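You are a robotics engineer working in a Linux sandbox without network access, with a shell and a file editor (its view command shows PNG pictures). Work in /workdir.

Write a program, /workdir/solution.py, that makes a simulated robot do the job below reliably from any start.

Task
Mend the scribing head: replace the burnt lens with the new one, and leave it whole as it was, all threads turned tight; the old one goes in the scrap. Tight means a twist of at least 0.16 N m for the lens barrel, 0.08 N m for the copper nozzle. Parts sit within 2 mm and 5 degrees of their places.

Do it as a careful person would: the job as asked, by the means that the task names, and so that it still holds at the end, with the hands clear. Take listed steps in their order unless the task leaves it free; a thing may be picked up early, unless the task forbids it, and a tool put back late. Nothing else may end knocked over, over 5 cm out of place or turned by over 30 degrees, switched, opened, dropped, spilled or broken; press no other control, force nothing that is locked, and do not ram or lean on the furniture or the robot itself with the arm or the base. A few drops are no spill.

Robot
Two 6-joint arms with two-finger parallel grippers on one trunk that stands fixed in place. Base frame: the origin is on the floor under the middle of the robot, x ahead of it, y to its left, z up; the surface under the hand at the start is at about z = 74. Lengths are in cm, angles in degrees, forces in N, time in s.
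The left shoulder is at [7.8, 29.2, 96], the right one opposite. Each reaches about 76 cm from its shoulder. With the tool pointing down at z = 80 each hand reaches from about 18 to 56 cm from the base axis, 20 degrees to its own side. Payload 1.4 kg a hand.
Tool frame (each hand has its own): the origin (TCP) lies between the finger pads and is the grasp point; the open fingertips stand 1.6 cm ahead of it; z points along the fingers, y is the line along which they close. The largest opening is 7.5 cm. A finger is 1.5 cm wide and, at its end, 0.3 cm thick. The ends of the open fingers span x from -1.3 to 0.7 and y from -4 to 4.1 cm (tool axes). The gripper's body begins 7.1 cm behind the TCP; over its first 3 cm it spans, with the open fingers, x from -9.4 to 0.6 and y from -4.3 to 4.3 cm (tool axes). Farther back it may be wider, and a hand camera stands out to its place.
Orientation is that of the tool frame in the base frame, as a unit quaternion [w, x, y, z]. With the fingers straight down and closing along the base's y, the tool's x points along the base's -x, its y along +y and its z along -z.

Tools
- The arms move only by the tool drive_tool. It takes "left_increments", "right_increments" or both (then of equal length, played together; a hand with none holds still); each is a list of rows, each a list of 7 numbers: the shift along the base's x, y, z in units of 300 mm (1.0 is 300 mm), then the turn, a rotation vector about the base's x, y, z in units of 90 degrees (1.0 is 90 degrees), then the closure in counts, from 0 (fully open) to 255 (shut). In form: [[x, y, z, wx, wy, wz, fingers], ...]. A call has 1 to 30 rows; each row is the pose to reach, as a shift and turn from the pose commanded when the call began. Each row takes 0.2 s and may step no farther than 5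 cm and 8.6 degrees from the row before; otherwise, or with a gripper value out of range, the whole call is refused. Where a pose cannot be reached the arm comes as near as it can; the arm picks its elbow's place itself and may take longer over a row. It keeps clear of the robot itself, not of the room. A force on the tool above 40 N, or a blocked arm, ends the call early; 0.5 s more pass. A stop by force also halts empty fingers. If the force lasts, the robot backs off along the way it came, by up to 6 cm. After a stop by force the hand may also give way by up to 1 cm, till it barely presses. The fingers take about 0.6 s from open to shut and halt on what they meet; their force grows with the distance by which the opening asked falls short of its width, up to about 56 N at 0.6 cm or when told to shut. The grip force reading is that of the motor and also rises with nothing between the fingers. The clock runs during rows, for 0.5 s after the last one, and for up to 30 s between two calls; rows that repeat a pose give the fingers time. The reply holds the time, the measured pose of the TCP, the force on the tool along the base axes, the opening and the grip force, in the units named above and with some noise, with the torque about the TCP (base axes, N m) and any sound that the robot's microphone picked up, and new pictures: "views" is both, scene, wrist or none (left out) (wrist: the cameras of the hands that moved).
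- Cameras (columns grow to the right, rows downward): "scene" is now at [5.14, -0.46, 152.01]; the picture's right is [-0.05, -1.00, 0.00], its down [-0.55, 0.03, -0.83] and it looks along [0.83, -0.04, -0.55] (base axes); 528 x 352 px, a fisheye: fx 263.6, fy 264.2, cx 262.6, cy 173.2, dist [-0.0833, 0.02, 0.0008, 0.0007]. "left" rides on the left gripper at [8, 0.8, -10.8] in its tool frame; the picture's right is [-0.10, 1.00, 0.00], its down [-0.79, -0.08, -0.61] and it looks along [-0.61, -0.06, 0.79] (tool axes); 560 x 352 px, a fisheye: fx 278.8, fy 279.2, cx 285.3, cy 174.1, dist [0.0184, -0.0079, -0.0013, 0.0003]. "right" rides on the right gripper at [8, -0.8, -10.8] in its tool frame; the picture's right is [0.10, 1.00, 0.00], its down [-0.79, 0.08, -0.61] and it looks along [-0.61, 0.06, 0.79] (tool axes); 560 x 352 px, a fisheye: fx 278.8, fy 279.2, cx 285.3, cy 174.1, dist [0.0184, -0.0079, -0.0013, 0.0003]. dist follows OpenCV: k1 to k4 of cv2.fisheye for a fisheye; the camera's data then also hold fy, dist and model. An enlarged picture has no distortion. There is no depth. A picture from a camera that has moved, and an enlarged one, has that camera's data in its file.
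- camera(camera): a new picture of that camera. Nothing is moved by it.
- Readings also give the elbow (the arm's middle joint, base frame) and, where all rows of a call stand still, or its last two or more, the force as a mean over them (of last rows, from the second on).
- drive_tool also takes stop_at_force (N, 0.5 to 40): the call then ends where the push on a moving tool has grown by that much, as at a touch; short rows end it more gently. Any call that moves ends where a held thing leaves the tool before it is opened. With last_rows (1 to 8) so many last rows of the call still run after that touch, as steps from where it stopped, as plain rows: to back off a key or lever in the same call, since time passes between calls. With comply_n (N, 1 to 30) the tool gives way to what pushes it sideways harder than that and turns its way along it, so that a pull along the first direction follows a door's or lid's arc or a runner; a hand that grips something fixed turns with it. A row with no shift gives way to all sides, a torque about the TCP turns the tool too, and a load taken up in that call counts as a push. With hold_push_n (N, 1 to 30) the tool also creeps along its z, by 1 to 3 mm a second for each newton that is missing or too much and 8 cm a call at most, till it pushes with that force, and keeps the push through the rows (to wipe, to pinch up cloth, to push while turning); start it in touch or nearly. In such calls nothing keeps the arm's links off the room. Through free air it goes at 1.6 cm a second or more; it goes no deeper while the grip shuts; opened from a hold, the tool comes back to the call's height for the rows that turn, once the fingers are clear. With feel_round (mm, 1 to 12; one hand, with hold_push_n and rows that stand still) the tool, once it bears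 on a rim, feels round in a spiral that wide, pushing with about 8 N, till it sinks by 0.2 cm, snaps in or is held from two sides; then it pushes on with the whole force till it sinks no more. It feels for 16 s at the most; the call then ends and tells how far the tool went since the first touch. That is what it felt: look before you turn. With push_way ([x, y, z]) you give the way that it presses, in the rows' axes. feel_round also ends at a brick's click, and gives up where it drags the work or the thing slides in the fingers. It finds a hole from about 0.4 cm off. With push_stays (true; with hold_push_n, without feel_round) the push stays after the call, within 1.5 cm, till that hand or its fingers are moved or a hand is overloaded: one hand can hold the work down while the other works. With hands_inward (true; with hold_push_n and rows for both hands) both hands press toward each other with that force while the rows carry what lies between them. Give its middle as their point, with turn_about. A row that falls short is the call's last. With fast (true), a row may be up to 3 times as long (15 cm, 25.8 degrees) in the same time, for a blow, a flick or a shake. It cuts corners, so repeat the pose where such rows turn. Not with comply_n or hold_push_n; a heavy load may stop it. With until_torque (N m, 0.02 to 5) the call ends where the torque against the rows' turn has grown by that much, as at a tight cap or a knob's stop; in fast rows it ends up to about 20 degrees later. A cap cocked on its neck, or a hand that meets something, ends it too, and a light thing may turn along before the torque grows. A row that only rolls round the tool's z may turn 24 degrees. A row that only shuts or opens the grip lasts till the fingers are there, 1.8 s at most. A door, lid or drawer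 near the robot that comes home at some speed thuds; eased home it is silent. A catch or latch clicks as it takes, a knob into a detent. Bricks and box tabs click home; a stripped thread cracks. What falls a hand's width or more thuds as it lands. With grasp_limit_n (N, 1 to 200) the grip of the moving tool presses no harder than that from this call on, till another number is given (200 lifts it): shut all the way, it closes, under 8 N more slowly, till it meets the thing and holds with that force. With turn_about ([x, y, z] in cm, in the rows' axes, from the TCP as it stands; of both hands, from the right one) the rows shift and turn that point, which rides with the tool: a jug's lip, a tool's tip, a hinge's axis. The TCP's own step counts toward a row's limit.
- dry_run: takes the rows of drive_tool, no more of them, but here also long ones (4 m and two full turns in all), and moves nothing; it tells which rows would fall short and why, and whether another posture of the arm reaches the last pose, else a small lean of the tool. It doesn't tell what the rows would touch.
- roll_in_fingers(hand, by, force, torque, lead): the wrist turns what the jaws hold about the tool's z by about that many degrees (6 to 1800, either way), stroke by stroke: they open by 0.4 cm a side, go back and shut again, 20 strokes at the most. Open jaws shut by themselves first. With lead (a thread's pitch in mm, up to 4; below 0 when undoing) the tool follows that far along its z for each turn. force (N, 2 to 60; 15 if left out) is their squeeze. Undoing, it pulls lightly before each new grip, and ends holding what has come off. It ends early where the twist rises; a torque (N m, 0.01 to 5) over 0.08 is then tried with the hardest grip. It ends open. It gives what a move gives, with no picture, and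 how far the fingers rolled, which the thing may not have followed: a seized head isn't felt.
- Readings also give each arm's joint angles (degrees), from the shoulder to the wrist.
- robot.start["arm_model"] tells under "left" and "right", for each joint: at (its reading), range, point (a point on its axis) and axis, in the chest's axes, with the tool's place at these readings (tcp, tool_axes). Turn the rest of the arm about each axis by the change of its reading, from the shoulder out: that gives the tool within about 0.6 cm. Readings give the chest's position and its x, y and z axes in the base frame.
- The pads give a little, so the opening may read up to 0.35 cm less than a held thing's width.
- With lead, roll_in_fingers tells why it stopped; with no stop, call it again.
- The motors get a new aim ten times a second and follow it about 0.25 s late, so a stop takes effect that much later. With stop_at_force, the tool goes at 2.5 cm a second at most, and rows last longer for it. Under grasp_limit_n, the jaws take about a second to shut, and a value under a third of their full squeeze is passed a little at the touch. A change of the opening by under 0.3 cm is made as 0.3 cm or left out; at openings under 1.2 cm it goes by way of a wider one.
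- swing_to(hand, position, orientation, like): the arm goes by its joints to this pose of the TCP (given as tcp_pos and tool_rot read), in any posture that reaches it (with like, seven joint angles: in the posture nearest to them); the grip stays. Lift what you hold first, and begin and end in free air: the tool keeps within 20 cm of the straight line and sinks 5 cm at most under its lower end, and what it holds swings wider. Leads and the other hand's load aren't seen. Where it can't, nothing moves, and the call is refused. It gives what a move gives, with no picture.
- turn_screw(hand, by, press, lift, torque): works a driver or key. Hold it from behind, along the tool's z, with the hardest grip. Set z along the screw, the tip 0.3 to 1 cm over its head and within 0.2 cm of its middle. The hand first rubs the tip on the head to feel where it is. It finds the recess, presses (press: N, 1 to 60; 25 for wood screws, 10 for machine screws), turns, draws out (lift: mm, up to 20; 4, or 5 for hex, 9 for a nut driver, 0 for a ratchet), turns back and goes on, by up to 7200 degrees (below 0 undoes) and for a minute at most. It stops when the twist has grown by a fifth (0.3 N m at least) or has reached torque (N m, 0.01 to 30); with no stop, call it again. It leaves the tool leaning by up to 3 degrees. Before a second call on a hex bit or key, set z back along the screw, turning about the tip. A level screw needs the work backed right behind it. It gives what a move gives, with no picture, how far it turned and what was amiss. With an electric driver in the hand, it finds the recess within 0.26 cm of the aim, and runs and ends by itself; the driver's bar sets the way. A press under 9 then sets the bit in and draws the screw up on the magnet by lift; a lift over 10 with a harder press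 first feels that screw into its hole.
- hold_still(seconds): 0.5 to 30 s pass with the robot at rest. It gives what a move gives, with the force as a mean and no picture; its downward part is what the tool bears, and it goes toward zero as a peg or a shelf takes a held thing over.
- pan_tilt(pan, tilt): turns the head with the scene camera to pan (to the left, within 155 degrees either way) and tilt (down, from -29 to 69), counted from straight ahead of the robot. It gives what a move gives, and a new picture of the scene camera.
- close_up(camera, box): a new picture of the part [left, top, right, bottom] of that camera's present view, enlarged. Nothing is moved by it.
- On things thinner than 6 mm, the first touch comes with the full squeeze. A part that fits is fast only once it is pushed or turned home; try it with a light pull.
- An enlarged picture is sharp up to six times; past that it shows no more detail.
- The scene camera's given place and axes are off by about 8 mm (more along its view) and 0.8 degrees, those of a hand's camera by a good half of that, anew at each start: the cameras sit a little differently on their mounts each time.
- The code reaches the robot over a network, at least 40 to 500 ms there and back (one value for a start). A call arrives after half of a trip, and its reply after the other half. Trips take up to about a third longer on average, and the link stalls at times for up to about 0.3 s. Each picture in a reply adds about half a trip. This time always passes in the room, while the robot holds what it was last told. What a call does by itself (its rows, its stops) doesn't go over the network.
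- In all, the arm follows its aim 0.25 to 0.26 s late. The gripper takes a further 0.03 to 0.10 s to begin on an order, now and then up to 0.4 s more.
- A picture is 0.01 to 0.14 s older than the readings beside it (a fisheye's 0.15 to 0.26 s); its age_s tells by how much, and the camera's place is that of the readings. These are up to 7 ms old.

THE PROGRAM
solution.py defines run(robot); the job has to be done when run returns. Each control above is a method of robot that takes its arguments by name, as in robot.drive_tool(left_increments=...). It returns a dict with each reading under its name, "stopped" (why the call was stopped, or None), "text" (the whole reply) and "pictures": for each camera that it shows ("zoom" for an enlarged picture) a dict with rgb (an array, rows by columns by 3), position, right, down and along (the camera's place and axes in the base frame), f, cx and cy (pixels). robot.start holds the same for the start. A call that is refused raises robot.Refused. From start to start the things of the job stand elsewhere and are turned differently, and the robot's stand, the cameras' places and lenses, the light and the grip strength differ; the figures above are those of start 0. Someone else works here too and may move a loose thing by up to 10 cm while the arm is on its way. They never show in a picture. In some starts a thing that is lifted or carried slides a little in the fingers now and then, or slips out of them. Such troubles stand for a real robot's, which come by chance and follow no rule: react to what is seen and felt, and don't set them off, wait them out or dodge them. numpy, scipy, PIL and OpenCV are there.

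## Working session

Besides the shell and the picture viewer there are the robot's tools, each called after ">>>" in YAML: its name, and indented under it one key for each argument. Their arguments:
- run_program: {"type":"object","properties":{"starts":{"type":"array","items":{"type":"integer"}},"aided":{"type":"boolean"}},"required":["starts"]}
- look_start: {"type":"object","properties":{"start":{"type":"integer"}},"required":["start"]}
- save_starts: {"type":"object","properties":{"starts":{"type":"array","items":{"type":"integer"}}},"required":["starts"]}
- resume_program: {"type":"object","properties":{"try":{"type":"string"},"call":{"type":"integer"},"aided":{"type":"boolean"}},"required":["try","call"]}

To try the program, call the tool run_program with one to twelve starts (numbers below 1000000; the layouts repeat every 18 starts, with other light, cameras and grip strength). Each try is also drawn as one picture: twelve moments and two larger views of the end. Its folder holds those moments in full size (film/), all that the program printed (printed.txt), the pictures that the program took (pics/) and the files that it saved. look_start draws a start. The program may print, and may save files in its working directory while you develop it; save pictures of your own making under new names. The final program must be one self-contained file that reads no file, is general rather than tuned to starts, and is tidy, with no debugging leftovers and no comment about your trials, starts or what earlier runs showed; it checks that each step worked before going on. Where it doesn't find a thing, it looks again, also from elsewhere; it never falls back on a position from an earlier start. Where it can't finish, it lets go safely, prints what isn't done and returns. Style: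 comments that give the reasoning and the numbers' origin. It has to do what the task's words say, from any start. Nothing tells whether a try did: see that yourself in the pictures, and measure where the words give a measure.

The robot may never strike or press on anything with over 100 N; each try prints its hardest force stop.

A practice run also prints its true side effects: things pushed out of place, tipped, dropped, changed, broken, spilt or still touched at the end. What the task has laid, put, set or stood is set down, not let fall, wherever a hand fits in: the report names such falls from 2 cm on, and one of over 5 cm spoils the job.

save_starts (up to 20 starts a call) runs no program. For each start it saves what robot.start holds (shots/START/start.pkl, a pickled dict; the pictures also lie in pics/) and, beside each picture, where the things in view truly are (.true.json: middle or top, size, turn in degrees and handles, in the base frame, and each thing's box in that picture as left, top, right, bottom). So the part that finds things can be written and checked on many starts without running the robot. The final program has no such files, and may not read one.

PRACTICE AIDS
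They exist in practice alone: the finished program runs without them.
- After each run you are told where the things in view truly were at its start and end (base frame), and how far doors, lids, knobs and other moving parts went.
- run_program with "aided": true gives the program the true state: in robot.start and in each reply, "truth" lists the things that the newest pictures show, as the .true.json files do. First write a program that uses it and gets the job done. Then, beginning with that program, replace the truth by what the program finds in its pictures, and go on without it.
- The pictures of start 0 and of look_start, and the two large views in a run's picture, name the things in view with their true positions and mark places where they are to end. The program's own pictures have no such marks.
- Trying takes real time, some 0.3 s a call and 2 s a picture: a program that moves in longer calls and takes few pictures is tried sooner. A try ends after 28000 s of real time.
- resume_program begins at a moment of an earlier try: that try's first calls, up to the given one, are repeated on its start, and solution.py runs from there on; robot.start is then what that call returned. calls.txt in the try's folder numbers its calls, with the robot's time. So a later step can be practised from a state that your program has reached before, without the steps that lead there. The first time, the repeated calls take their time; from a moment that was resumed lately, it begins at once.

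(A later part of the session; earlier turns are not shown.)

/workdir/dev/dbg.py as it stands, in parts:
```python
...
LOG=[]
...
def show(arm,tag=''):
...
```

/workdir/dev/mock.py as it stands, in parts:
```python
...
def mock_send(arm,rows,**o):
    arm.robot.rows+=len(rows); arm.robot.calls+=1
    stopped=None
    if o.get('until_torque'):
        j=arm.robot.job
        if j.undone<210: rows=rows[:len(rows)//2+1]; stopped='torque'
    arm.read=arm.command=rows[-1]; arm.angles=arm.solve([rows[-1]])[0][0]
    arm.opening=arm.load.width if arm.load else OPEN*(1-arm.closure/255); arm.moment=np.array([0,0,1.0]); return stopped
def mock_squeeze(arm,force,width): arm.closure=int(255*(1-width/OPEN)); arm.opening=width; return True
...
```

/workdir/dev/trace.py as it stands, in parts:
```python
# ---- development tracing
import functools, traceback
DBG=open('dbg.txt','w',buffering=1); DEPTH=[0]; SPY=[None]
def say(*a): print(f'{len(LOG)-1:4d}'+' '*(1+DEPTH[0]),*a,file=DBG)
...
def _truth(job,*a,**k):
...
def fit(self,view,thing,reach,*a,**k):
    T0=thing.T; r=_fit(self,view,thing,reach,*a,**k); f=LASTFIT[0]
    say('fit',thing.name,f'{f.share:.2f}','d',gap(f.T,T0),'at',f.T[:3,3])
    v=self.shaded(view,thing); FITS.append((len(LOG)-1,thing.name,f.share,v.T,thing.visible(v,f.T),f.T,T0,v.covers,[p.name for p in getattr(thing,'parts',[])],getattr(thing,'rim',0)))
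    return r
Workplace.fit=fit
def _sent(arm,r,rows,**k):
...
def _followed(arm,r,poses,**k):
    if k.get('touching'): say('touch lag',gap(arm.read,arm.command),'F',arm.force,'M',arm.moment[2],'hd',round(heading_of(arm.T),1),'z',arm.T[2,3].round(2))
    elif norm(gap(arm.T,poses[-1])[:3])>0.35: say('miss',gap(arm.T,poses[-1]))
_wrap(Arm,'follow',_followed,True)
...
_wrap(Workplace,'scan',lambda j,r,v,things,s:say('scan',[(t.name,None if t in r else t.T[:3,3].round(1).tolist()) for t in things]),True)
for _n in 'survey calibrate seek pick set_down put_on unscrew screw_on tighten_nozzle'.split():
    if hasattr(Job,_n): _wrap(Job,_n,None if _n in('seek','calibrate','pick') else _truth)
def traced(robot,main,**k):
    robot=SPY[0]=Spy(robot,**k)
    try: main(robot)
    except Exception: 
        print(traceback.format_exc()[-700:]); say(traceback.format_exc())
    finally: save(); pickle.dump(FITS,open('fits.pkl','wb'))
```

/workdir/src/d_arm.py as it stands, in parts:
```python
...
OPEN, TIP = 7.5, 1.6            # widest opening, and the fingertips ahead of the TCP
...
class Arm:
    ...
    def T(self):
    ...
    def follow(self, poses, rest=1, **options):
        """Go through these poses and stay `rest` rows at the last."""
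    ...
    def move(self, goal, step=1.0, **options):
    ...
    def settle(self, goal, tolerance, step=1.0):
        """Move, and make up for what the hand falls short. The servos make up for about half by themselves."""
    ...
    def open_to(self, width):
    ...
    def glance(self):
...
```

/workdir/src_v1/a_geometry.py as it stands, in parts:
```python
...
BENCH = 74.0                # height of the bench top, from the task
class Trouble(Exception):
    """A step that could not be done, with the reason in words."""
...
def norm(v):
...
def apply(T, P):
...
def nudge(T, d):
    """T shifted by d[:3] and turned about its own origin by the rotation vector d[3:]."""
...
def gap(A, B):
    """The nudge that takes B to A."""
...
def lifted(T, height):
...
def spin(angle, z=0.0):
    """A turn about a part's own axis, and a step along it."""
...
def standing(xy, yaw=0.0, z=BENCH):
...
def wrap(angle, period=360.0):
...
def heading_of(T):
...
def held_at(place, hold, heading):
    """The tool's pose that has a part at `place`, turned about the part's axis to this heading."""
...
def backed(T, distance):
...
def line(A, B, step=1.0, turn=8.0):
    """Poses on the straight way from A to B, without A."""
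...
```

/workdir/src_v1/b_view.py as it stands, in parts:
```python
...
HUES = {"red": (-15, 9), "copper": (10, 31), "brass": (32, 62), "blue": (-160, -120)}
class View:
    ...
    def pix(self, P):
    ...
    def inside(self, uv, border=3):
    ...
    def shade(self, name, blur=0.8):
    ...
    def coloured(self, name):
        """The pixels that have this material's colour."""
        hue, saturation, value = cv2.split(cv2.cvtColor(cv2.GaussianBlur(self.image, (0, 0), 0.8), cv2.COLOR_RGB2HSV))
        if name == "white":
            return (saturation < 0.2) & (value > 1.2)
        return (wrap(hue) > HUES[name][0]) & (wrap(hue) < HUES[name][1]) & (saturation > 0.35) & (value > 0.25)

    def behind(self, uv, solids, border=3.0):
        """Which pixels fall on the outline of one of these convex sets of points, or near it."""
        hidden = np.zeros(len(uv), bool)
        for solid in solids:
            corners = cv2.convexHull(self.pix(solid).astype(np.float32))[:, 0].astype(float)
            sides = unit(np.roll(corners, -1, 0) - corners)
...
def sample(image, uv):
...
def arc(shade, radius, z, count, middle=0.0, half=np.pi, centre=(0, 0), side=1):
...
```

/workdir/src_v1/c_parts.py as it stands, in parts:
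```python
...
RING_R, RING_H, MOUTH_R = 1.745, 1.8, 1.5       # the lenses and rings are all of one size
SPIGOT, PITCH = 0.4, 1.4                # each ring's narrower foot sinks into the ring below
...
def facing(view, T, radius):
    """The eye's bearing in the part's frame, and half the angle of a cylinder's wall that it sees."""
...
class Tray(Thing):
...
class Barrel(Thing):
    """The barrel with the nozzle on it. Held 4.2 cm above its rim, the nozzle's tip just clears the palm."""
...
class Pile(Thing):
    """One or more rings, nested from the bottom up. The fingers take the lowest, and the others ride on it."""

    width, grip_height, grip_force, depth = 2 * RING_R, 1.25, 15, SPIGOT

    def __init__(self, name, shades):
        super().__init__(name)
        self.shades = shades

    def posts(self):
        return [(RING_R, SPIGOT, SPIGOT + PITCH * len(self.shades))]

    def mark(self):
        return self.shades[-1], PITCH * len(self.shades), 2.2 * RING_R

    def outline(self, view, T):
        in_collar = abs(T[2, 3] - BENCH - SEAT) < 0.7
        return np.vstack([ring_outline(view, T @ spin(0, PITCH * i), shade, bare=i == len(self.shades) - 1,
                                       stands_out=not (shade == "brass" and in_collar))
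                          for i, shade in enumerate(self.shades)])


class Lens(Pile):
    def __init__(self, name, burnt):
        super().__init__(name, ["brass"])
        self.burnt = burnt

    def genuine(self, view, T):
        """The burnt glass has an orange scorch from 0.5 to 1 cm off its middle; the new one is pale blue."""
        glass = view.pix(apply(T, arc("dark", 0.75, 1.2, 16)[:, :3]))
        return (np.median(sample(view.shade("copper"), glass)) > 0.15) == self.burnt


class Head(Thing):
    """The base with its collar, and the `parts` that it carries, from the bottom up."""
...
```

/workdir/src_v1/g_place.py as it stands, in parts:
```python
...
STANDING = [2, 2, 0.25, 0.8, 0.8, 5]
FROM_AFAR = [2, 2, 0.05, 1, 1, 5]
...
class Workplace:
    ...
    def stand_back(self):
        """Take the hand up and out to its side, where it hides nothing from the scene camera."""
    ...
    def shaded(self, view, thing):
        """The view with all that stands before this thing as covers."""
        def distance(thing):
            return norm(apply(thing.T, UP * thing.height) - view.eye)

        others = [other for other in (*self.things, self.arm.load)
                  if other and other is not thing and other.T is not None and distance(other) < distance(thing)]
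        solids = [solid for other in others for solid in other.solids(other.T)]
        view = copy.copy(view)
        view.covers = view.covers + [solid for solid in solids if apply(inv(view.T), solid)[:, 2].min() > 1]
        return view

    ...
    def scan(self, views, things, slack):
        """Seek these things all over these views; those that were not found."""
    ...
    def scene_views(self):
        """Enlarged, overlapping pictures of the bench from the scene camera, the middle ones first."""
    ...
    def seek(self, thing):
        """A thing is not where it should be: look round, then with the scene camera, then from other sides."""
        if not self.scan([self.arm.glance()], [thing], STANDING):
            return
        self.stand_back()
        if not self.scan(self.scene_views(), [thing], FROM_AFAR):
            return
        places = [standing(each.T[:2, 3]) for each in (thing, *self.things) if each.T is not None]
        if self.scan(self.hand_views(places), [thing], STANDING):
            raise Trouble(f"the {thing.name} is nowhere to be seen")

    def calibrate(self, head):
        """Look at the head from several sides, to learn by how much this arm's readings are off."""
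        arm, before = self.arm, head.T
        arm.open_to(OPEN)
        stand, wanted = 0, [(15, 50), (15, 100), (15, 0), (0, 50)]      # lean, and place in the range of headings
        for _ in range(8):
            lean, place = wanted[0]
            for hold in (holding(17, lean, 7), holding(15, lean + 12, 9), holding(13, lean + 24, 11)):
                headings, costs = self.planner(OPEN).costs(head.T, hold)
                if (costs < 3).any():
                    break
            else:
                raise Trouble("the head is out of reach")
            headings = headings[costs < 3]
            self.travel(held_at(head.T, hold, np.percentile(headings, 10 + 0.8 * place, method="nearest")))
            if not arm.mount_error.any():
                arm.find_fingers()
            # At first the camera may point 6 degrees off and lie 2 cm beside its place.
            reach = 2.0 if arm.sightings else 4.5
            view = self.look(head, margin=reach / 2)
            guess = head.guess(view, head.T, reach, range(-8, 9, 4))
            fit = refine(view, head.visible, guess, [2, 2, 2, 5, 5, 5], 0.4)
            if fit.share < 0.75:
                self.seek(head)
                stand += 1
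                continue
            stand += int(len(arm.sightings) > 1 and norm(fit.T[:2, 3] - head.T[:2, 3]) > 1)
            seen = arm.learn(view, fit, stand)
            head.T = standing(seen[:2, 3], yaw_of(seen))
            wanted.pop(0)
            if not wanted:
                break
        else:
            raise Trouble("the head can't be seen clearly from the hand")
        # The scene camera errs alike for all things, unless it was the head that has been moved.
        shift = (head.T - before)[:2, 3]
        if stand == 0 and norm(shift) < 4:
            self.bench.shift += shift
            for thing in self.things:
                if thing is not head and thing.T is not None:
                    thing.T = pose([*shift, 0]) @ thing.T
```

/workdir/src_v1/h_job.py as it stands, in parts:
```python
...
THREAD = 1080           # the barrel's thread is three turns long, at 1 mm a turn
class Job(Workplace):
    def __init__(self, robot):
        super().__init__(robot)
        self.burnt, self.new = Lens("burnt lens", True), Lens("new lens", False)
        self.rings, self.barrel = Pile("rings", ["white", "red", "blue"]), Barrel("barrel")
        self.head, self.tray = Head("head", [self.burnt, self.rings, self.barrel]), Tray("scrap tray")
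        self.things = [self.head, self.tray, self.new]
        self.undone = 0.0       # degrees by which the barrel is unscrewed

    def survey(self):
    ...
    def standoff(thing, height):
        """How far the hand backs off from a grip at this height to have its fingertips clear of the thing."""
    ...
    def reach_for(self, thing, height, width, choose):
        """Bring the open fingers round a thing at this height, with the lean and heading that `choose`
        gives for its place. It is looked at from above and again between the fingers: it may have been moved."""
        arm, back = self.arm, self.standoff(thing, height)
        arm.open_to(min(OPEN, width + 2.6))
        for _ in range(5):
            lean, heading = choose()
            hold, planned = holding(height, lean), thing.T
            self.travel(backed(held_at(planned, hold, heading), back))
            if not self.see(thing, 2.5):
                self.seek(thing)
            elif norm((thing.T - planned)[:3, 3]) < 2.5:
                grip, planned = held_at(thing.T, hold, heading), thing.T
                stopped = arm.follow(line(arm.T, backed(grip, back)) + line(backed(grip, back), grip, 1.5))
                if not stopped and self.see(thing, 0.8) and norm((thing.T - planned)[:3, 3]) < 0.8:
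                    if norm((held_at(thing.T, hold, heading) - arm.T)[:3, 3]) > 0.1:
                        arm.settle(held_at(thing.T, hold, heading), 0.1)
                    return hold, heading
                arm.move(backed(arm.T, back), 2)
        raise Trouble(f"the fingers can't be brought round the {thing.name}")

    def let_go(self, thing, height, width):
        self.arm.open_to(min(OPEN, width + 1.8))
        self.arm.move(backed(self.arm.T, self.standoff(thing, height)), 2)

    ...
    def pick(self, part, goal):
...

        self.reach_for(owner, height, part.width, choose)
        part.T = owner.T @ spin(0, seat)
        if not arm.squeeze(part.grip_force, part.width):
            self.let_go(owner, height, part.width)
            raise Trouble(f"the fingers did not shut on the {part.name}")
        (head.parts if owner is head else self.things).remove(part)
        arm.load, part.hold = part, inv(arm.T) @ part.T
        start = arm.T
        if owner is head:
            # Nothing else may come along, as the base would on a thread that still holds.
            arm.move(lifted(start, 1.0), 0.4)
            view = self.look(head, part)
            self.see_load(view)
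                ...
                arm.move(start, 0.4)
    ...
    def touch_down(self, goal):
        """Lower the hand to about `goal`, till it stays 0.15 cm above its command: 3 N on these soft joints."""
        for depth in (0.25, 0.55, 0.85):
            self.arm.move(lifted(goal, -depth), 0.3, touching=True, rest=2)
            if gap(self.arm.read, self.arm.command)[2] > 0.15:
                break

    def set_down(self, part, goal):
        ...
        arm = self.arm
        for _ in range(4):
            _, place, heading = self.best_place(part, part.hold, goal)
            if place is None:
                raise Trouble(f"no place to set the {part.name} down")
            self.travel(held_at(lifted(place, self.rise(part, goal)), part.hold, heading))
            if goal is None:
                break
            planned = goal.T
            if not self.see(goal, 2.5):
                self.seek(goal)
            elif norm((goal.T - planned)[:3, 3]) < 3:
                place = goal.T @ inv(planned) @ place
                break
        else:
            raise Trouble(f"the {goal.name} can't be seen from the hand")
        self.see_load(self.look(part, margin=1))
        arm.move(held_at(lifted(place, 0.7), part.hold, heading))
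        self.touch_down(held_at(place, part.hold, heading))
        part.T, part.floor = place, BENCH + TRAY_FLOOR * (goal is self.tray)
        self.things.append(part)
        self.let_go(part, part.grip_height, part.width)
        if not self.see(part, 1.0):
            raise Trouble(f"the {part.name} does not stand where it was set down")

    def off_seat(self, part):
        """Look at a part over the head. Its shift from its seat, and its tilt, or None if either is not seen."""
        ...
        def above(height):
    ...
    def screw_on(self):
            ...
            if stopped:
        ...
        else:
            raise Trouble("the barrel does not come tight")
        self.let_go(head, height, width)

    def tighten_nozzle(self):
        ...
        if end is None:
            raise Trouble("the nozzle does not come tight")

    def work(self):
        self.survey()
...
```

```bash
cd /workdir && python3 - <<'E'
def sub(path,old,new,count=1):
    s=open(path).read(); assert old in s,(path,old); open(path,'w').write(s.replace(old,new,count))
p='src/b_view.py'
sub(p,'''        if name == "white":
            return (saturation < 0.2) & (value > 1.2)
        return (wrap(hue) > HUES[name][0]) & (wrap(hue) < HUES[name][1]) & (saturation > 0.35) & (value > 0.25)
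''','''        if name == "white":
            return (saturation < 0.2) & (value > 1.2)
        return (wrap(hue) > HUES[name][0]) & (wrap(hue) < HUES[name][1]) & (saturation > 0.35) & (value > 0.25)

    def values(self, image, points):
        """The values of an image of this view at those points that show."""
        uv = self.pix(points)
        return sample(np.float32(image), uv[self.inside(uv) & ~self.behind(uv, self.covers)])
''')
p='src/c_parts.py'
sub(p,'''    width, grip_height, grip_force, depth = 2 * RING_R, 1.25, 15, SPIGOT
''','''    # The fingertips end 0.7 cm under the grip: half a centimetre clear of the ring below.
    width, grip_height, grip_force, depth = 2 * RING_R, 1.6, 15, SPIGOT
''')
sub(p,'''                          for i, shade in enumerate(self.shades)])

''','''                          for i, shade in enumerate(self.shades)])

    def walls(self, view, T):
        """For each ring, the share of its near wall that has its colour; all of it, if it is hidden."""
        bearing, _ = facing(view, T, RING_R)
        wall = np.vstack([arc("dark", RING_R, z, 9, bearing, 0.7)[:, :3] for z in (0.8, 1.1, 1.4)])
        seen = [view.values(view.coloured(shade), apply(T @ spin(0, PITCH * i), wall)) for i, shade in enumerate(self.shades)]
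        return np.array([values.mean() if len(values) > 5 else 1.0 for values in seen])

    def genuine(self, view, T):
        return self.walls(view, T).min() > 0.5

''')
sub(p,'''        glass = view.pix(apply(T, arc("dark", 0.75, 1.2, 16)[:, :3]))
        return (np.median(sample(view.shade("copper"), glass)) > 0.15) == self.burnt
''','''        glass = view.values(view.shade("copper"), apply(T, arc("dark", 0.75, 1.2, 16)[:, :3]))
        return super().genuine(view, T) and (len(glass) < 8 or (np.median(glass) > 0.15) == self.burnt)
''')
p='src/g_place.py'
sub(p,'''        others = [other for other in (*self.things, self.arm.load)
                  if other and other is not thing and other.T is not None and distance(other) < distance(thing)]
''','''        others = [other for other in (*self.things, self.arm.load) if other and other is not thing
                  and not isinstance(other, Tray) and other.T is not None and distance(other) < distance(thing)]
''')
sub(p,'''        if not self.scan([self.arm.glance()], [thing], STANDING):
            return
        self.stand_back()
''','''        if not self.scan([self.arm.glance()], [thing], STANDING):
            return
        if self.arm.load:
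            if self.scan(self.scene_views(), [thing], FROM_AFAR):
                raise Trouble(f"the {thing.name} is not where it was")
            return
        self.stand_back()
''')
sub(p,'''        stand, wanted = 0, [(15, 50), (15, 100), (15, 0), (0, 50)]      # lean, and place in the range of headings
''','''        first = stand = 100 * len(arm.sightings)
        wanted = [(15, 50), (15, 100), (15, 0), (0, 50)]      # lean, and place in the range of headings
''')
sub(p,'''            reach = 2.0 if arm.sightings else 4.5
''','''            reach = 2.0 if len(wanted) < 4 else 4.5
''')
sub(p,'''            stand += int(len(arm.sightings) > 1 and norm''','''            stand += int(len(wanted) < 3 and norm''')
sub(p,'''        if stand == 0 and norm(shift) < 4:''','''        if stand == first and norm(shift) < 4:''')

p='src/h_job.py'
s=open(p).read()
s=s.replace(', touching=True','')
open(p,'w').write(s)
sub(p,'''        self.rings, self.barrel = Pile("rings", ["white", "red", "blue"]), Barrel("barrel")
        self.head, self.tray = Head("head", [self.burnt, self.rings, self.barrel]), Tray("scrap tray")
''','''        self.rings, self.barrel = [Pile("pile of rings", ["white", "red", "blue"])], Barrel("barrel")
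        self.head, self.tray = Head("head", [self.burnt, *self.rings, self.barrel]), Tray("scrap tray")
        self.tight = []
''')
sub(p,'''                stopped = arm.follow(line(arm.T, backed(grip, back))''','''                stopped = arm.follow(line(arm.aim, backed(grip, back))''')
sub(p,'''                    if norm((held_at(thing.T, hold, heading) - arm.T)[:3, 3]) > 0.1:
                        arm.settle(held_at(thing.T, hold, heading), 0.1)
''','''                    if norm((held_at(thing.T, hold, heading) - arm.T)[:3, 3]) > 0.12:
                        arm.settle(held_at(thing.T, hold, heading), 0.12)
''')
sub(p,'''                arm.move(backed(arm.T, back), 2)''','''                arm.move(backed(arm.aim, back), 2)''')
sub(p,'''backed(self.arm.T, self.standoff(thing, height)), 2)''','''backed(self.arm.aim, self.standoff(thing, height)), 2)''')
sub(p,'''        start = arm.T
        if owner is head:''','''        start = arm.aim
        if owner is head:''')
sub(p,'''        """Lower the hand to about `goal`, till it stays 0.15 cm above its command: 3 N on these soft joints."""
        for depth in (0.25, 0.55, 0.85):
            self.arm.move(lifted(goal, -depth), 0.3, rest=2)
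            if gap(self.arm.read, self.arm.command)[2] > 0.15:
                break
''','''        """Lower the hand to about `goal`, till it bears on something: the force reading's noise is 1.5 N."""
        for depth in (0.25, 0.55, 0.85):
            self.arm.move(lifted(goal, -depth), 0.3, rest=2)
            if self.arm.force[2] > 4:
                break
''')
s=open(p).read()
a=s.index('        for _ in range(4):\n            for _ in range(3):\n                arm.settle(above'); b=s.index('        self.let_go(part, part.grip_height, part.width)\n        off = self.off_seat(part)')
s=s[:a]+'''        for _ in range(4):
            arm.move(above(part.depth + 0.3), 0.6)
            for _ in range(4):
                off = self.off_seat(part)
                if off is None or norm(off[0][:2]) < 0.09:
                    break
                arm.move(nudge(arm.aim, 0.7 * gap(above(part.depth + 0.3), arm.T)))
            start = arm.aim
            drop = arm.T[2, 3] - above(0)[2, 3]
            for height in np.arange(part.depth - 0.7, 0.5, -2.2):
                arm.move(lifted(start, height - drop), 0.5)
                if gap(arm.read, arm.command)[2] > 0.4:
                    break
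            else:
                arm.move(lifted(start, -0.2 - drop), 0.2, rest=2)
                off = self.off_seat(part)
                if off and off[0][2] < 0.17 and norm(off[0][:2]) < 0.25:
                    break
            arm.move(start, 0.5)
        else:
            raise Trouble(f"the {part.name} won't go on to its seat")
'''+s[b:]
a=s.index('    def work(self):')
s=s[:a]+'''    def next_step(self):
        head, wanted = self.head, [self.new, *self.rings, self.barrel]
        if head.parts != wanted[:len(head.parts)]:
            top = head.parts[-1]
            if top is self.barrel and self.undone < THREAD:
                return [self.unscrew]
            return [self.carry, top, self.tray if top is self.burnt else None]
        if self.burnt.floor == BENCH:
            return [self.carry, self.burnt, self.tray]
        if head.parts != wanted:
            return [self.carry, wanted[len(head.parts)], head]
        return [self.screw_on, self.tighten_nozzle, None][len(self.tight):][:1]

    def recover(self, trouble):
        arm = self.arm
        if not isinstance(trouble, Slipped):
            raise trouble
        part = arm.load
        part.T, part.floor = standing((arm.T @ part.hold)[:2, 3]), BENCH
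        arm.open_to(OPEN)
        self.things.append(part)
        if arm.T[2, 3] < 90:
            arm.move(lifted(arm.aim, 90 - arm.T[2, 3]), 3)
        self.seek(part)

    def work(self):
        self.survey()
        for _ in range(20):
            step, *arguments = self.next_step()
            if step is None:
                break
            try:
                step(*arguments)
            except Trouble as trouble:
                self.recover(trouble)
        self.stand_back()
'''
s=s.replace('''            raise Trouble("the barrel does not come tight")
''','''            raise Trouble("the barrel does not come tight")
        self.tight.append("barrel")
''').replace('''            raise Trouble("the nozzle does not come tight")
''','''            raise Trouble("the nozzle does not come tight")
        self.tight.append("nozzle")
''')
open(p,'w').write(s)

p='dev/trace.py'
sub(p,"""    if k.get('touching'): say('touch lag',gap(arm.read,arm.command),'F',arm.force,'M',arm.moment[2],'hd',round(heading_of(arm.T),1),'z',arm.T[2,3].round(2))
    elif norm(gap(arm.T,poses[-1])[:3])>0.35: say('miss',gap(arm.T,poses[-1]))""",
"""    if norm(gap(arm.read,arm.command)[:3])>0.3 or abs(arm.force[2])>3.5 or abs(arm.moment[2])>0.12 or k.get('rest',1)>1 or r: say('lag',gap(arm.read,arm.command),'F',arm.force,'M',arm.moment[2],'hd',round(heading_of(arm.T),1),'z',arm.T[2,3].round(2))""")
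sub(p,"print(traceback.format_exc()[-700:]); say(traceback.format_exc())","print('FAILED',traceback.format_exc().strip().split('\\n')[-1][-150:]); say(' < '.join(f'{f.name}:{f.lineno}' for f in traceback.extract_tb(sys.exc_info()[2])[::-1] if f.name!='g'),sys.exc_info()[1])")
sub(p,"import functools, traceback","import functools, traceback, sys")
sub(p,"'survey calibrate seek pick set_down put_on unscrew screw_on tighten_nozzle'","'survey calibrate seek pick set_down put_on unscrew screw_on tighten_nozzle recover'")
sub(p,"    say('fit',thing.name,f'{f.share:.2f}','d',gap(f.T,T0),'at',f.T[:3,3])\n    v=self.shaded(view,thing);","    v=self.shaded(view,thing)\n    say('fit',thing.name,f'{f.share:.2f}','d',gap(f.T,T0),'at',f.T[:3,3],*(('walls',thing.walls(v,f.T),thing.genuine(v,f.T)) if isinstance(thing,Pile) else ()))\n   ")
sub(p,"def traced(robot","""_recover=Job.recover
def recover(self,trouble):
    print('TROUBLE',len(LOG)-1,trouble)
    if isinstance(trouble,Slipped):
        self.arm.glance(); self.robot.camera(camera='scene'); _truth(self); say('hand at',self.arm.T[:3,3])
    return _recover(self,trouble)
Job.recover=recover
def traced(robot""")
E
dev/mk.sh dev/trace.py dev/r1.py && grep -n "walls" dev/trace.py | cut -c1-80; cd dev && sed -i 's/arm.moment=np.array(\[0,0,1.0\]);/arm.moment=np.array([0,0,1.0]); arm.force=np.array([0,0,9.0]);/' mock.py && OMP_NUM_THREADS=1 timeout 500 python3 mock.py q 0 9
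```

```text
28:    say('fit',thing.name,f'{f.share:.2f}','d',gap(f.T,T0),'at',f.T[:3,3],*(('
0 left ok 19s rows 941 calls 149 looks 58 
9 right ok 14s rows 965 calls 141 looks 56 
```

>>> run_program:
  starts: [2,18,22,23]
  aided: true

```text
start 2: the program ran to its end; ended at 413 s after 245 calls; force stops 0; side effects: none; picture: runs/017_start2/film.png
truly, at the start (base frame, cm): scribing head middle [40.4, -15.5, 76.6], turned -141.0 degrees; lens middle [36.5, -33.1, 74.9], turned 148.0 degrees; lens barrel middle [40.4, -15.5, 82.7], turned -141.0 degrees; copper nozzle middle [40.4, -15.5, 87.5], turned -141.0 degrees; scrap top [42.3, 2.1, 74.4], turned 108.0 degrees; red hose plug middle [35.3, 36.8, 74.7], turned -180.0 degrees; green hose plug middle [31.1, 38.3, 74.7], turned -180.0 degrees; yellow hose plug middle [39.5, 38.3, 74.7], turned -180.0 degrees; lens coaster middle [43.5, -26.0, 74.3], turned -90.0 degrees; white hose plug middle [43.7, 36.8, 74.7], turned -180.0 degrees; blue hose plug middle [47.9, 38.3, 74.7], turned -180.0 degrees; leaflet middle [60.5, -12.2, 88.3], turned -94.0 degrees; scrap tray middle [42.3, 2.1, 75.1], turned -72.0 degrees
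truly, at the end (base frame, cm): scribing head middle [40.4, -15.2, 76.6], turned 131.0 degrees; lens middle [40.4, -15.2, 79.7], turned 90.0 degrees; lens barrel middle [40.4, -15.2, 82.7], turned -166.0 degrees; copper nozzle middle [40.4, -15.2, 87.5], turned -166.0 degrees; burnt lens middle [42.4, 2.1, 75.3], turned -106.0 degrees; scrap top [42.3, 2.1, 74.4], turned 108.0 degrees; lens coaster middle [43.5, -26.0, 74.3], turned -90.0 degrees; leaflet middle [60.5, -12.2, 88.3], turned -94.0 degrees; scrap tray middle [42.3, 2.1, 75.1], turned -72.0 degrees; green hose plug middle [31.1, 38.3, 74.7], turned -180.0 degrees; red hose plug middle [35.3, 36.8, 74.7], turned -180.0 degrees; yellow hose plug middle [39.5, 38.3, 74.7], turned -180.0 degrees; white hose plug middle [43.7, 36.8, 74.7], turned -180.0 degrees; blue hose plug middle [47.9, 38.3, 74.7], turned -180.0 degrees
TROUBLE 245 the head can't be seen between the fingers
FAILED <run_path>.Trouble: the head can't be seen between the fingers

start 18: the program ran to its end; ended at 577 s after 377 calls; force stops 0; side effects: none; picture: runs/017_start18/film.png
truly, at the start (base frame, cm): scribing head middle [46.8, 2.8, 76.6], turned -51.0 degrees; lens middle [47.2, -7.5, 74.9], turned -57.0 degrees; lens barrel middle [46.8, 2.8, 82.7], turned -51.0 degrees; copper nozzle middle [46.8, 2.8, 87.5], turned -51.0 degrees; scrap top [48.6, 22.3, 74.4], turned 54.0 degrees; scrap tray middle [48.6, 22.3, 75.1], turned -126.0 degrees; lens coaster middle [48.5, -16.0, 74.3], turned -90.0 degrees; red hose plug middle [40.3, 46.8, 74.7], turned -180.0 degrees; green hose plug middle [36.1, 48.3, 74.7], turned -180.0 degrees; yellow hose plug middle [44.5, 48.3, 74.7], turned -180.0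 degrees; leaflet middle [67.0, 1.0, 88.3], turned -90.0 degrees; white hose plug middle [48.7, 46.8, 74.7], turned -180.0 degrees
truly, at the end (base frame, cm): scribing head middle [47.3, 0.4, 76.6], turned -32.0 degrees; lens barrel middle [47.3, 0.4, 82.7], turned 33.0 degrees; copper nozzle middle [47.3, 0.4, 87.5], turned 33.0 degrees; burnt lens middle [48.9, 22.0, 75.3], turned 14.0 degrees; scrap top [48.6, 22.3, 74.4], turned 54.0 degrees; green hose plug middle [36.1, 48.3, 74.7], turned -180.0 degrees; red hose plug middle [40.3, 46.8, 74.7], turned -180.0 degrees; yellow hose plug middle [44.5, 48.3, 74.7], turned -180.0 degrees; white hose plug middle [48.7, 46.8, 74.7], turned -180.0 degrees; scrap tray middle [48.6, 22.3, 75.1], turned -126.0 degrees; blue hose plug middle [52.9, 48.3, 74.7], turned -180.0 degrees; lens coaster middle [48.5, -16.0, 74.3], turned -90.0 degrees

start 22: the program ran to its end; ended at 342 s after 200 calls; force stops 0; side effects: none; picture: runs/017_start22/film.png
truly, at the start (base frame, cm): scribing head middle [26.5, -18.7, 76.6], turned -86.0 degrees; lens middle [42.3, -16.5, 74.9], turned -119.0 degrees; lens barrel middle [26.5, -18.7, 82.7], turned -86.0 degrees; copper nozzle middle [26.5, -18.7, 87.5], turned -86.0 degrees; scrap top [34.1, 7.9, 74.4], turned 85.0 degrees; red hose plug middle [30.3, 36.8, 74.7], turned -180.0 degrees; yellow hose plug middle [34.5, 38.3, 74.7], turned -180.0 degrees; green hose plug middle [26.1, 38.3, 74.7], turned -180.0 degrees; white hose plug middle [38.7, 36.8, 74.7], turned -180.0 degrees; blue hose plug middle [42.9, 38.3, 74.7], turned -180.0 degrees; lens coaster middle [38.5, -26.0, 74.3], turned -90.0 degrees; scrap tray middle [34.1,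 7.9, 75.1], turned -95.0 degrees; leaflet middle [55.8, -13.0, 88.3], turned -91.0 degrees
truly, at the end (base frame, cm): scribing head middle [26.6, -18.7, 76.6], turned -85.0 degrees; lens middle [26.5, -18.7, 79.7], turned -94.0 degrees; lens barrel middle [26.6, -18.7, 82.9], turned -74.0 degrees; copper nozzle middle [26.6, -18.7, 87.6], turned -74.0 degrees; burnt lens middle [34.0, 8.1, 75.3], turned -76.0 degrees; scrap top [34.1, 7.9, 74.4], turned 85.0 degrees; lens coaster middle [38.5, -26.0, 74.3], turned -90.0 degrees; green hose plug middle [26.1, 38.3, 74.7], turned -180.0 degrees; red hose plug middle [30.3, 36.8, 74.7], turned -180.0 degrees; yellow hose plug middle [34.5, 38.3, 74.7], turned -180.0 degrees; white hose plug middle [38.7, 36.8, 74.7], turned -180.0 degrees; leaflet middle [55.8, -13.0, 88.3], turned -91.0 degrees; scrap tray middle [34.1, 7.9, 75.1], turned -95.0 degrees; blue hose plug middle [42.9, 38.3, 74.7], turned -180.0 degrees
TROUBLE 200 a pose is out of the right arm's reach
FAILED <run_path>.Trouble: a pose is out of the right arm's reach

start 23: the program ran to its end; ended at 507 s after 299 calls; force stops 0; side effects: none; picture: runs/017_start23/film.png
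truly, at the start (base frame, cm): scribing head middle [29.6, 8.6, 76.6], turned -17.0 degrees; lens middle [32.1, 23.0, 74.9], turned -17.0 degrees; lens barrel middle [29.6, 8.6, 82.7], turned -17.0 degrees; copper nozzle middle [29.6, 8.6, 87.5], turned -17.0 degrees; scrap top [22.0, 39.6, 74.4], turned 131.0 degrees; scrap tray middle [22.0, 39.6, 75.1], turned -49.0 degrees; leaflet middle [51.5, 27.9, 88.3], turned -45.0 degrees; lens coaster middle [45.6, 8.8, 74.3], turned -45.0 degrees; white hose plug middle [1.4, 53.4, 74.7], turned -135.0 degrees; blue hose plug middle [3.3, 57.4, 74.7], turned -135.0 degrees; yellow hose plug middle [-2.6, 51.5, 74.7], turned -135.0 degrees
truly, at the end (base frame, cm): scribing head middle [30.0, 9.0, 76.6], turned -5.0 degrees; lens middle [30.0, 9.0, 79.7], turned -25.0 degrees; lens barrel middle [30.0, 9.0, 82.7], turned 60.0 degrees; copper nozzle middle [30.0, 9.0, 87.5], turned 60.0 degrees; burnt lens middle [24.8, 39.2, 75.3], turned 124.0 degrees; scrap top [22.0, 39.6, 74.4], turned 131.0 degrees; scrap tray middle [22.0, 39.6, 75.1], turned -49.0 degrees; leaflet middle [51.5, 27.9, 88.3], turned -45.0 degrees; white hose plug middle [1.4, 53.4, 74.7], turned -135.0 degrees; blue hose plug middle [3.3, 57.4, 74.7], turned -135.0 degrees; yellow hose plug middle [-2.6, 51.5, 74.7], turned -135.0 degrees; lens coaster middle [45.6, 8.8, 74.3], turned -45.0 degrees
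```

```bash
cd /workdir && for s in 2 18; do echo == $s; cut -c1-170 runs/017_start$s/dbg.txt | awk '/screw_on/{p=1} p' | grep -v "squeeze" | head -70; done
```

```text
== 2
 175  screw_on  t None
 176   route 14 to [ 43.35 -17.27  92.69] hd 127 lean 15 clear 2.5
 178   fit head 1.00 d [-0.03  0.03 -0.    0.19  0.05  0.16] at [ 41.74 -15.17  74.03]
 180   fit head 1.00 d [-0.02  0.37 -0.02  0.26  0.08  0.22] at [ 41.73 -14.8   74.01]
 184   lag [ 0.07 -0.27  0.15 -0.83 -0.59  0.59] F [-0.4 -1.6  1.9] M 0.03 hd -81.0 z 83.54
 187   fit head 1.00 d [ 0.06 -0.15  0.04 -0.04 -0.02 -0.19] at [ 41.79 -14.96  74.05]
 193   fit head 1.00 d [ 0.01 -0.03 -0.02 -0.03  0.01 -0.98] at [ 41.8  -14.99  74.02]
 197   TEXT ['stopped in row 10 (right hand): the torque grew by the amount asked; the commanded pose is now the measured one']
 197   lag [0. 0. 0. 0. 0. 0.] F [-1.5  0.3 -0.1] M -0.05 hd 11.9 z 83.58
 200   fit head 0.98 d [ 0.17 -0.14 -0.02 -0.23 -0.2  -0.53] at [ 41.97 -15.12  74.  ]
 203   lag [-0.1  -0.03  0.66  0.13  0.01  0.27] F [ 0.69  0.98 17.87] M -0.01 hd 12.2 z 83.48
 204   lag [-0.07 -0.04  0.66  0.11 -0.09  1.16] F [-0.1  0.3 17.4] M 0.08 hd 11.2 z 83.48
 205   lag [-0.07 -0.04  0.65  0.2  -0.06  0.9 ] F [-3.8 -1.1 17. ] M 0.0 hd 9.2 z 83.47
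 206   lag [-0.04 -0.04  0.66  0.01  0.06  0.96] F [-4.4 -1.6 16. ] M 0.02 hd 7.4 z 83.47
 207   lag [-0.07 -0.02  0.66  0.06 -0.03  1.16] F [-1.6 -0.9 16.1] M 0.01 hd 5.7 z 83.48
 208   lag [-0.06 -0.04  0.66  0.12 -0.02  1.14] F [-0.3  0.1 17. ] M 0.02 hd 3.9 z 83.48
 209   lag [-0.04 -0.06  0.66  0.07  0.1   0.99] F [ 0.  -0.3 17.6] M -0.01 hd 1.9 z 83.48
 210   lag [-0.06 -0.03  0.65 -0.    0.11  1.19] F [ 1.3  0.5 17.5] M 0.04 hd 0.3 z 83.47
 211   lag [-0.06  0.04  0.68  0.04  0.    1.41] F [-1.3 -0.5 16.6] M 0.02 hd -1.3 z 83.5
 212   lag [-0.03  0.03  0.68 -0.01  0.23  1.38] F [-5.1 -2.9 16.1] M 0.02 hd -3.2 z 83.49
 213   lag [-0.06  0.05  0.69  0.06  0.11  1.25] F [-0.6 -0.4 16.9] M 0.01 hd -5.2 z 83.51
 214   lag [-0.05  0.02  0.67 -0.01 -0.    1.34] F [-0.6  1.1 17.2] M 0.08 hd -6.9 z 83.5
 215   lag [-0.03 -0.01  0.67  0.03 -0.    1.55] F [-0.8 -0.4 16.8] M 0.03 hd -8.5 z 83.5
 216   lag [-0.04  0.01  0.68 -0.1   0.1   1.17] F [ 0.6 -0.2 18. ] M 0.03 hd -10.8 z 83.5
 217   lag [-0.03 -0.02  0.68  0.04  0.08  1.5 ] F [-0.8  0.4 17.4] M 0.01 hd -12.2 z 83.5
 218   lag [-0.04  0.01  0.68 -0.04 -0.04  1.59] F [ 0.  -0.5 17.2] M 0.04 hd -14.0 z 83.5
 219   lag [-0.05  0.03  0.65 -0.12 -0.05  1.78] F [-1.4 -0.8 18.4] M -0.02 hd -15.7 z 83.48
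 220   lag [-0.02  0.02  0.66 -0.15  0.04  1.51] F [-3.  -0.9 16.3] M 0.01 hd -17.8 z 83.48
 221   lag [-0.03  0.04  0.67 -0.18  0.01  1.24] F [-2.2 -0.7 16. ] M 0.0 hd -19.9 z 83.49
 222   lag [-0.03  0.    0.67 -0.07 -0.14  1.57] F [-1.1  0.3 16.2] M 0.04 hd -21.4 z 83.49
 226   fit head 0.99 d [-0.11  0.13  0.01  0.23  0.19  0.47] at [ 41.86 -15.    74.01]
 232   fit head 0.99 d [ 0.03 -0.08 -0.01  0.04  0.02 -0.31] at [ 41.9  -15.08  74.  ]
 238   fit head 0.98 d [-0.01 -0.06  0.02 -0.01  0.03 -0.49] at [ 41.89 -15.13  74.02]
 245   fit head 0.47 d [-0.19  0.22 -0.05 -0.13 -0.12 20.42] at [ 41.69 -14.92  73.98]
 245   !! the head can't be seen between the fingers
 245  recover  t None
 245   !! the head can't be seen between the fingers
 245  shift_grip:1475 < screw_on:1526 < work:1583 < recover:1567 < recover:1667 < work:1585 < <lambda>:1676 < traced:1671 the head can't be seen between the fingers
== 18
 194  screw_on  t None
 195   route 9 to [45.19  0.27 92.51] hd 30 lean 16 clear 2.6
 197   fit head 0.99 d [ 0.03 -0.09  0.14 -0.11  0.76 -0.16] at [47.75  1.56 74.03]
 199   fit head 0.97 d [ 0.03  0.21 -0.07 -0.04 -0.04  0.21] at [47.78  1.76 73.96]
 205   fit head 0.97 d [-0.03 -0.2  -0.01  0.01 -0.18 -2.35] at [47.75  1.56 73.95]
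 208   lag [ 0.02  0.02  0.25 -0.1  -0.14  0.43] F [ 4.7 -2.5  6.2] M 0.04 hd -121.8 z 83.56
 211   fit head 0.97 d [-0.16 -0.02 -0.2   0.09  0.16 -0.1 ] at [47.59  1.54 73.74]
 216   TEXT ['stopped in row 2 (left hand): the torque grew by the amount asked; the commanded pose is now the measured one']
 216   lag [0. 0. 0. 0. 0. 0.] F [-6.7  4.1  0. ] M -0.09 hd 53.7 z 83.48
 219   fit head 0.96 d [ 0.21  0.05  0.22 -0.04 -0.17  0.09] at [47.79  1.59 73.96]
 222   lag [-0.13 -0.04  0.71  0.04  0.16 -0.01] F [-1.06  0.58  8.61] M 0.02 hd 53.7 z 83.48
 223   lag [-0.11 -0.05  0.71  0.18  0.21  0.6 ] F [-2.3  2.2  7.8] M 0.02 hd 52.5 z 83.48
 224   lag [-0.06  0.06  0.71  0.18  0.13 -0.1 ] F [-2.6  1.9  8.3] M 0.05 hd 50.0 z 83.48
 225   lag [-0.08  0.01  0.73  0.07  0.21  0.33] F [ 1.8 -2.  10.4] M 0.03 hd 48.6 z 83.5
 226   lag [-0.08  0.02  0.73  0.14  0.26  0.53] F [ 1.7 -1.9  8.9] M 0.04 hd 46.9 z 83.5
 227   lag [-0.17 -0.03  0.66  0.22  0.18  0.14] F [-7.2  4.3  7.8] M 0.09 hd 44.7 z 83.44
 228   lag [-0.11  0.06  0.71  0.23  0.06  0.36] F [ 2.8 -1.5 11. ] M 0.03 hd 43.1 z 83.49
 229   lag [-0.11  0.1   0.71  0.18  0.06 -0.26] F [ 3.8 -2.9 10.5] M 0.03 hd 40.6 z 83.49
 230   lag [-0.12  0.1   0.72  0.23  0.06  0.23] F [-1.4  0.8  8.3] M 0.08 hd 39.3 z 83.5
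 231   lag [-0.12  0.11  0.72  0.14  0.03  0.01] F [ 3.2 -3.8  9.8] M 0.04 hd 37.2 z 83.5
 232   lag [-0.14  0.08  0.7   0.21  0.05  0.25] F [ 2.4 -1.5 10.3] M 0.07 hd 35.6 z 83.48
 233   lag [-0.15  0.06  0.74  0.1   0.13  0.04] F [ 4.8 -3.2  9.6] M 0.09 hd 33.6 z 83.52
 234   lag [-0.16  0.08  0.7   0.3   0.04  0.47] F [ 1.  -1.4 10.8] M 0.04 hd 32.2 z 83.48
 235   lag [-0.15  0.11  0.71  0.31  0.13  0.18] F [ 0.6 -1.5  9.3] M -0.02 hd 30.1 z 83.49
 236   lag [-0.12  0.11  0.7   0.4   0.13  0.35] F [-5.6  3.3  8.7] M 0.09 hd 28.4 z 83.48
 237   lag [-0.13  0.15  0.71  0.1   0.39  0.37] F [ 1.1 -2.7 11.6] M 0.06 hd 26.6 z 83.49
 238   lag [-0.16  0.13  0.7   0.25  0.38  0.23] F [-4.4  3.9  8.5] M 0.04 hd 24.6 z 83.48
 239   lag [-0.17  0.09  0.71  0.23  0.35  0.41] F [-4.4  3.6  7. ] M 0.03 hd 23.0 z 83.49
 240   lag [-0.14  0.15  0.7   0.28  0.2   0.26] F [-6.   4.7  7.1] M 0.0 hd 21.0 z 83.48
 241   lag [-0.14  0.18  0.69  0.27  0.26  0.23] F [-5.2  2.6  9.6] M 0.06 hd 19.1 z 83.47
 245   fit head 0.97 d [ 0.08  0.06  0.    0.01 -0.02 -0.07] at [47.88  1.65 73.96]
 253   fit head 0.97 d [-0.1  -0.15 -0.02  0.02  0.08 -0.47] at [47.78  1.5  73.94]
 260   fit head 0.96 d [ 0.07 -0.03  0.06 -0.08 -0.16 -0.18] at [47.85  1.47 74.  ]
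 266   fit head 0.97 d [-0.04  0.02 -0.06  0.05  0.12 -0.16] at [47.81  1.49 73.94]
 271   TEXT ['stopped in row 3 (left hand): the torque grew by the amount asked; the commanded pose is now the measured one']
 271   lag [0. 0. 0. 0. 0. 0.] F [-5.4  4.8  0.1] M -0.07 hd 48.1 z 83.39
 274   fit head 0.95 d [ 0.14  0.17  0.03 -0.08 -0.05  0.62] at [47.94  1.66 73.97]
 279   lag [-0.    0.15  0.7  -0.28 -0.15  0.19] F [ 3.89 -3.57 11.38] M 0.01 hd 48.3 z 83.49
 280   lag [ 0.01  0.12  0.69 -0.17  0.01  0.7 ] F [-3.3  3.8  8.1] M 0.04 hd 47.0 z 83.48
 281   lag [-0.01  0.04  0.71 -0.06  0.08  0.54] F [-5.3  3.5  7.9] M 0.01 hd 45.0 z 83.5
 282   lag [-0.04  0.01  0.73 -0.15 -0.07  0.64] F [ 0.2 -1.1  9.3] M 0.05 hd 43.3 z 83.52
 283   lag [ 0.01  0.07  0.72 -0.23  0.03  0.86] F [0.2 0.1 9.3] M 0.04 hd 41.7 z 83.51
 284   lag [ 0.05  0.1   0.73 -0.1   0.09  0.64] F [-5.1  4.1  6.5] M 0.02 hd 39.6 z 83.51
 285   lag [-0.03  0.02  0.73 -0.12  0.09  0.75] F [ 0.7 -0.3 10.4] M 0.0 hd 37.9 z 83.52
 286   lag [-0.04 -0.01  0.73 -0.08 -0.02  0.65] F [-4.8  3.7  6.9] M 0.06 hd 36.0 z 83.51
 287   lag [-0.02  0.03  0.72 -0.23  0.17  0.44] F [-6.3  4.8  6.7] M 0.06 hd 33.9 z 83.5
 288   lag [-0.03  0.05  0.73 -0.19 -0.06  0.59] F [ 2.6 -1.3 10. ] M 0.07 hd 32.2 z 83.51
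 289   lag [ 0.01  0.04  0.74 -0.11  0.06  0.65] F [-2.   1.8  7.5] M 0.02 hd 30.5 z 83.52
 290   lag [-0.02  0.03  0.77 -0.16 -0.08  0.34] F [ 3.1 -2.8  8.4] M 0.04 hd 28.3 z 83.55
 291   lag [ 0.01  0.04  0.76 -0.08  0.02  0.43] F [ 1.9 -1.1  9.7] M 0.03 hd 26.6 z 83.54
 292   lag [ 0.08  0.1   0.75 -0.16  0.21  0.72] F [-3.9  1.3  8. ] M 0.02 hd 25.0 z 83.54
 293   lag [ 0.06  0.12  0.77 -0.26  0.05  0.77] F [ 2.3 -1.5  9.1] M 0.06 hd 23.3 z 83.56
 294   lag [ 0.07  0.14  0.73 -0.26 -0.33  0.38] F [ 3.  -2.3 10.4] M 0.06 hd 21.0 z 83.52
 295   lag [ 0.06  0.1   0.73 -0.21 -0.24  0.7 ] F [-2.7  1.3  7.6] M 0.07 hd 19.5 z 83.52
 296   lag [ 0.07  0.09  0.74 -0.14 -0.03  0.79] F [-4.4  2.6  7.6] M 0.0 hd 17.8 z 83.53
 297   lag [ 0.08  0.09  0.74 -0.12 -0.07  0.66] F [-2.   2.6  7.5] M -0.03 hd 15.8 z 83.53
 298   lag [ 0.09  0.08  0.74 -0.17  0.09  0.87] F [-1.1  1.6  7.7] M 0.03 hd 14.2 z 83.52
 302   fit head 0.95 d [ 0.06  0.05 -0.03  0.18  0.04 -2.91] at [48.01  1.71 73.94]
 306   lag [-0.04 -0.01  0.14 -0.08 -0.22  1.3 ] F [-0.5  0.6 -0.1] M 0.13 hd -120.9 z 83.45
 309   fit head 0.95 d [ -0.16  -0.13   0.03   0.07   0.14 -25.64] at [47.85  1.58 73.97]
 314   lag [-0.2   0.02  0.28 -0.11  0.18  2.18] F [ 1.  -0.7  3.4] M 0.28 hd -120.0 z 83.63
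 317   fit head 0.98 d [-0.51 -0.42 -0.01 -0.09 -0.04 19.97] at [47.34  1.16 73.96]
 322   lag [-0.07 -0.18  0.35 -0.08 -0.01  2.21] F [ 6.7 -4.4  3. ] M 0.25 hd -120.0 z 83.67
 325   fit head 0.96 d [-0.23 -0.44  0.01 -0.07 -0.04  5.85] at [47.11  0.72 73.97]
 328   TEXT ['stopped in row 3 (left hand): the torque grew by the amount asked; the commanded pose is now the measured one']
 328   lag [0. 0. 0. 0. 0. 0.] F [-5.2  3.9  0.2] M -0.16 hd 53.1 z 83.84
 331   fit head 0.95 d [-0.05 -0.2   0.01 -0.02 -0.05  0.99] at [47.06  0.52 73.98]
 335   lag [ 0.    0.17  0.62  0.29 -0.02  0.49] F [ 5.59 -4.15  8.91] M 0.03 hd 53.6 z 83.41
 336   lag [-0.05  0.15  0.6   0.19 -0.09  1.44] F [ 4.4 -4.   9.1] M 0.15 hd 52.7 z 83.39
 337   lag [-0.11  0.02  0.61  0.15  0.15  1.74] F [ 4.  -3.1  7.5] M 0.11 hd 51.2 z 83.4
```

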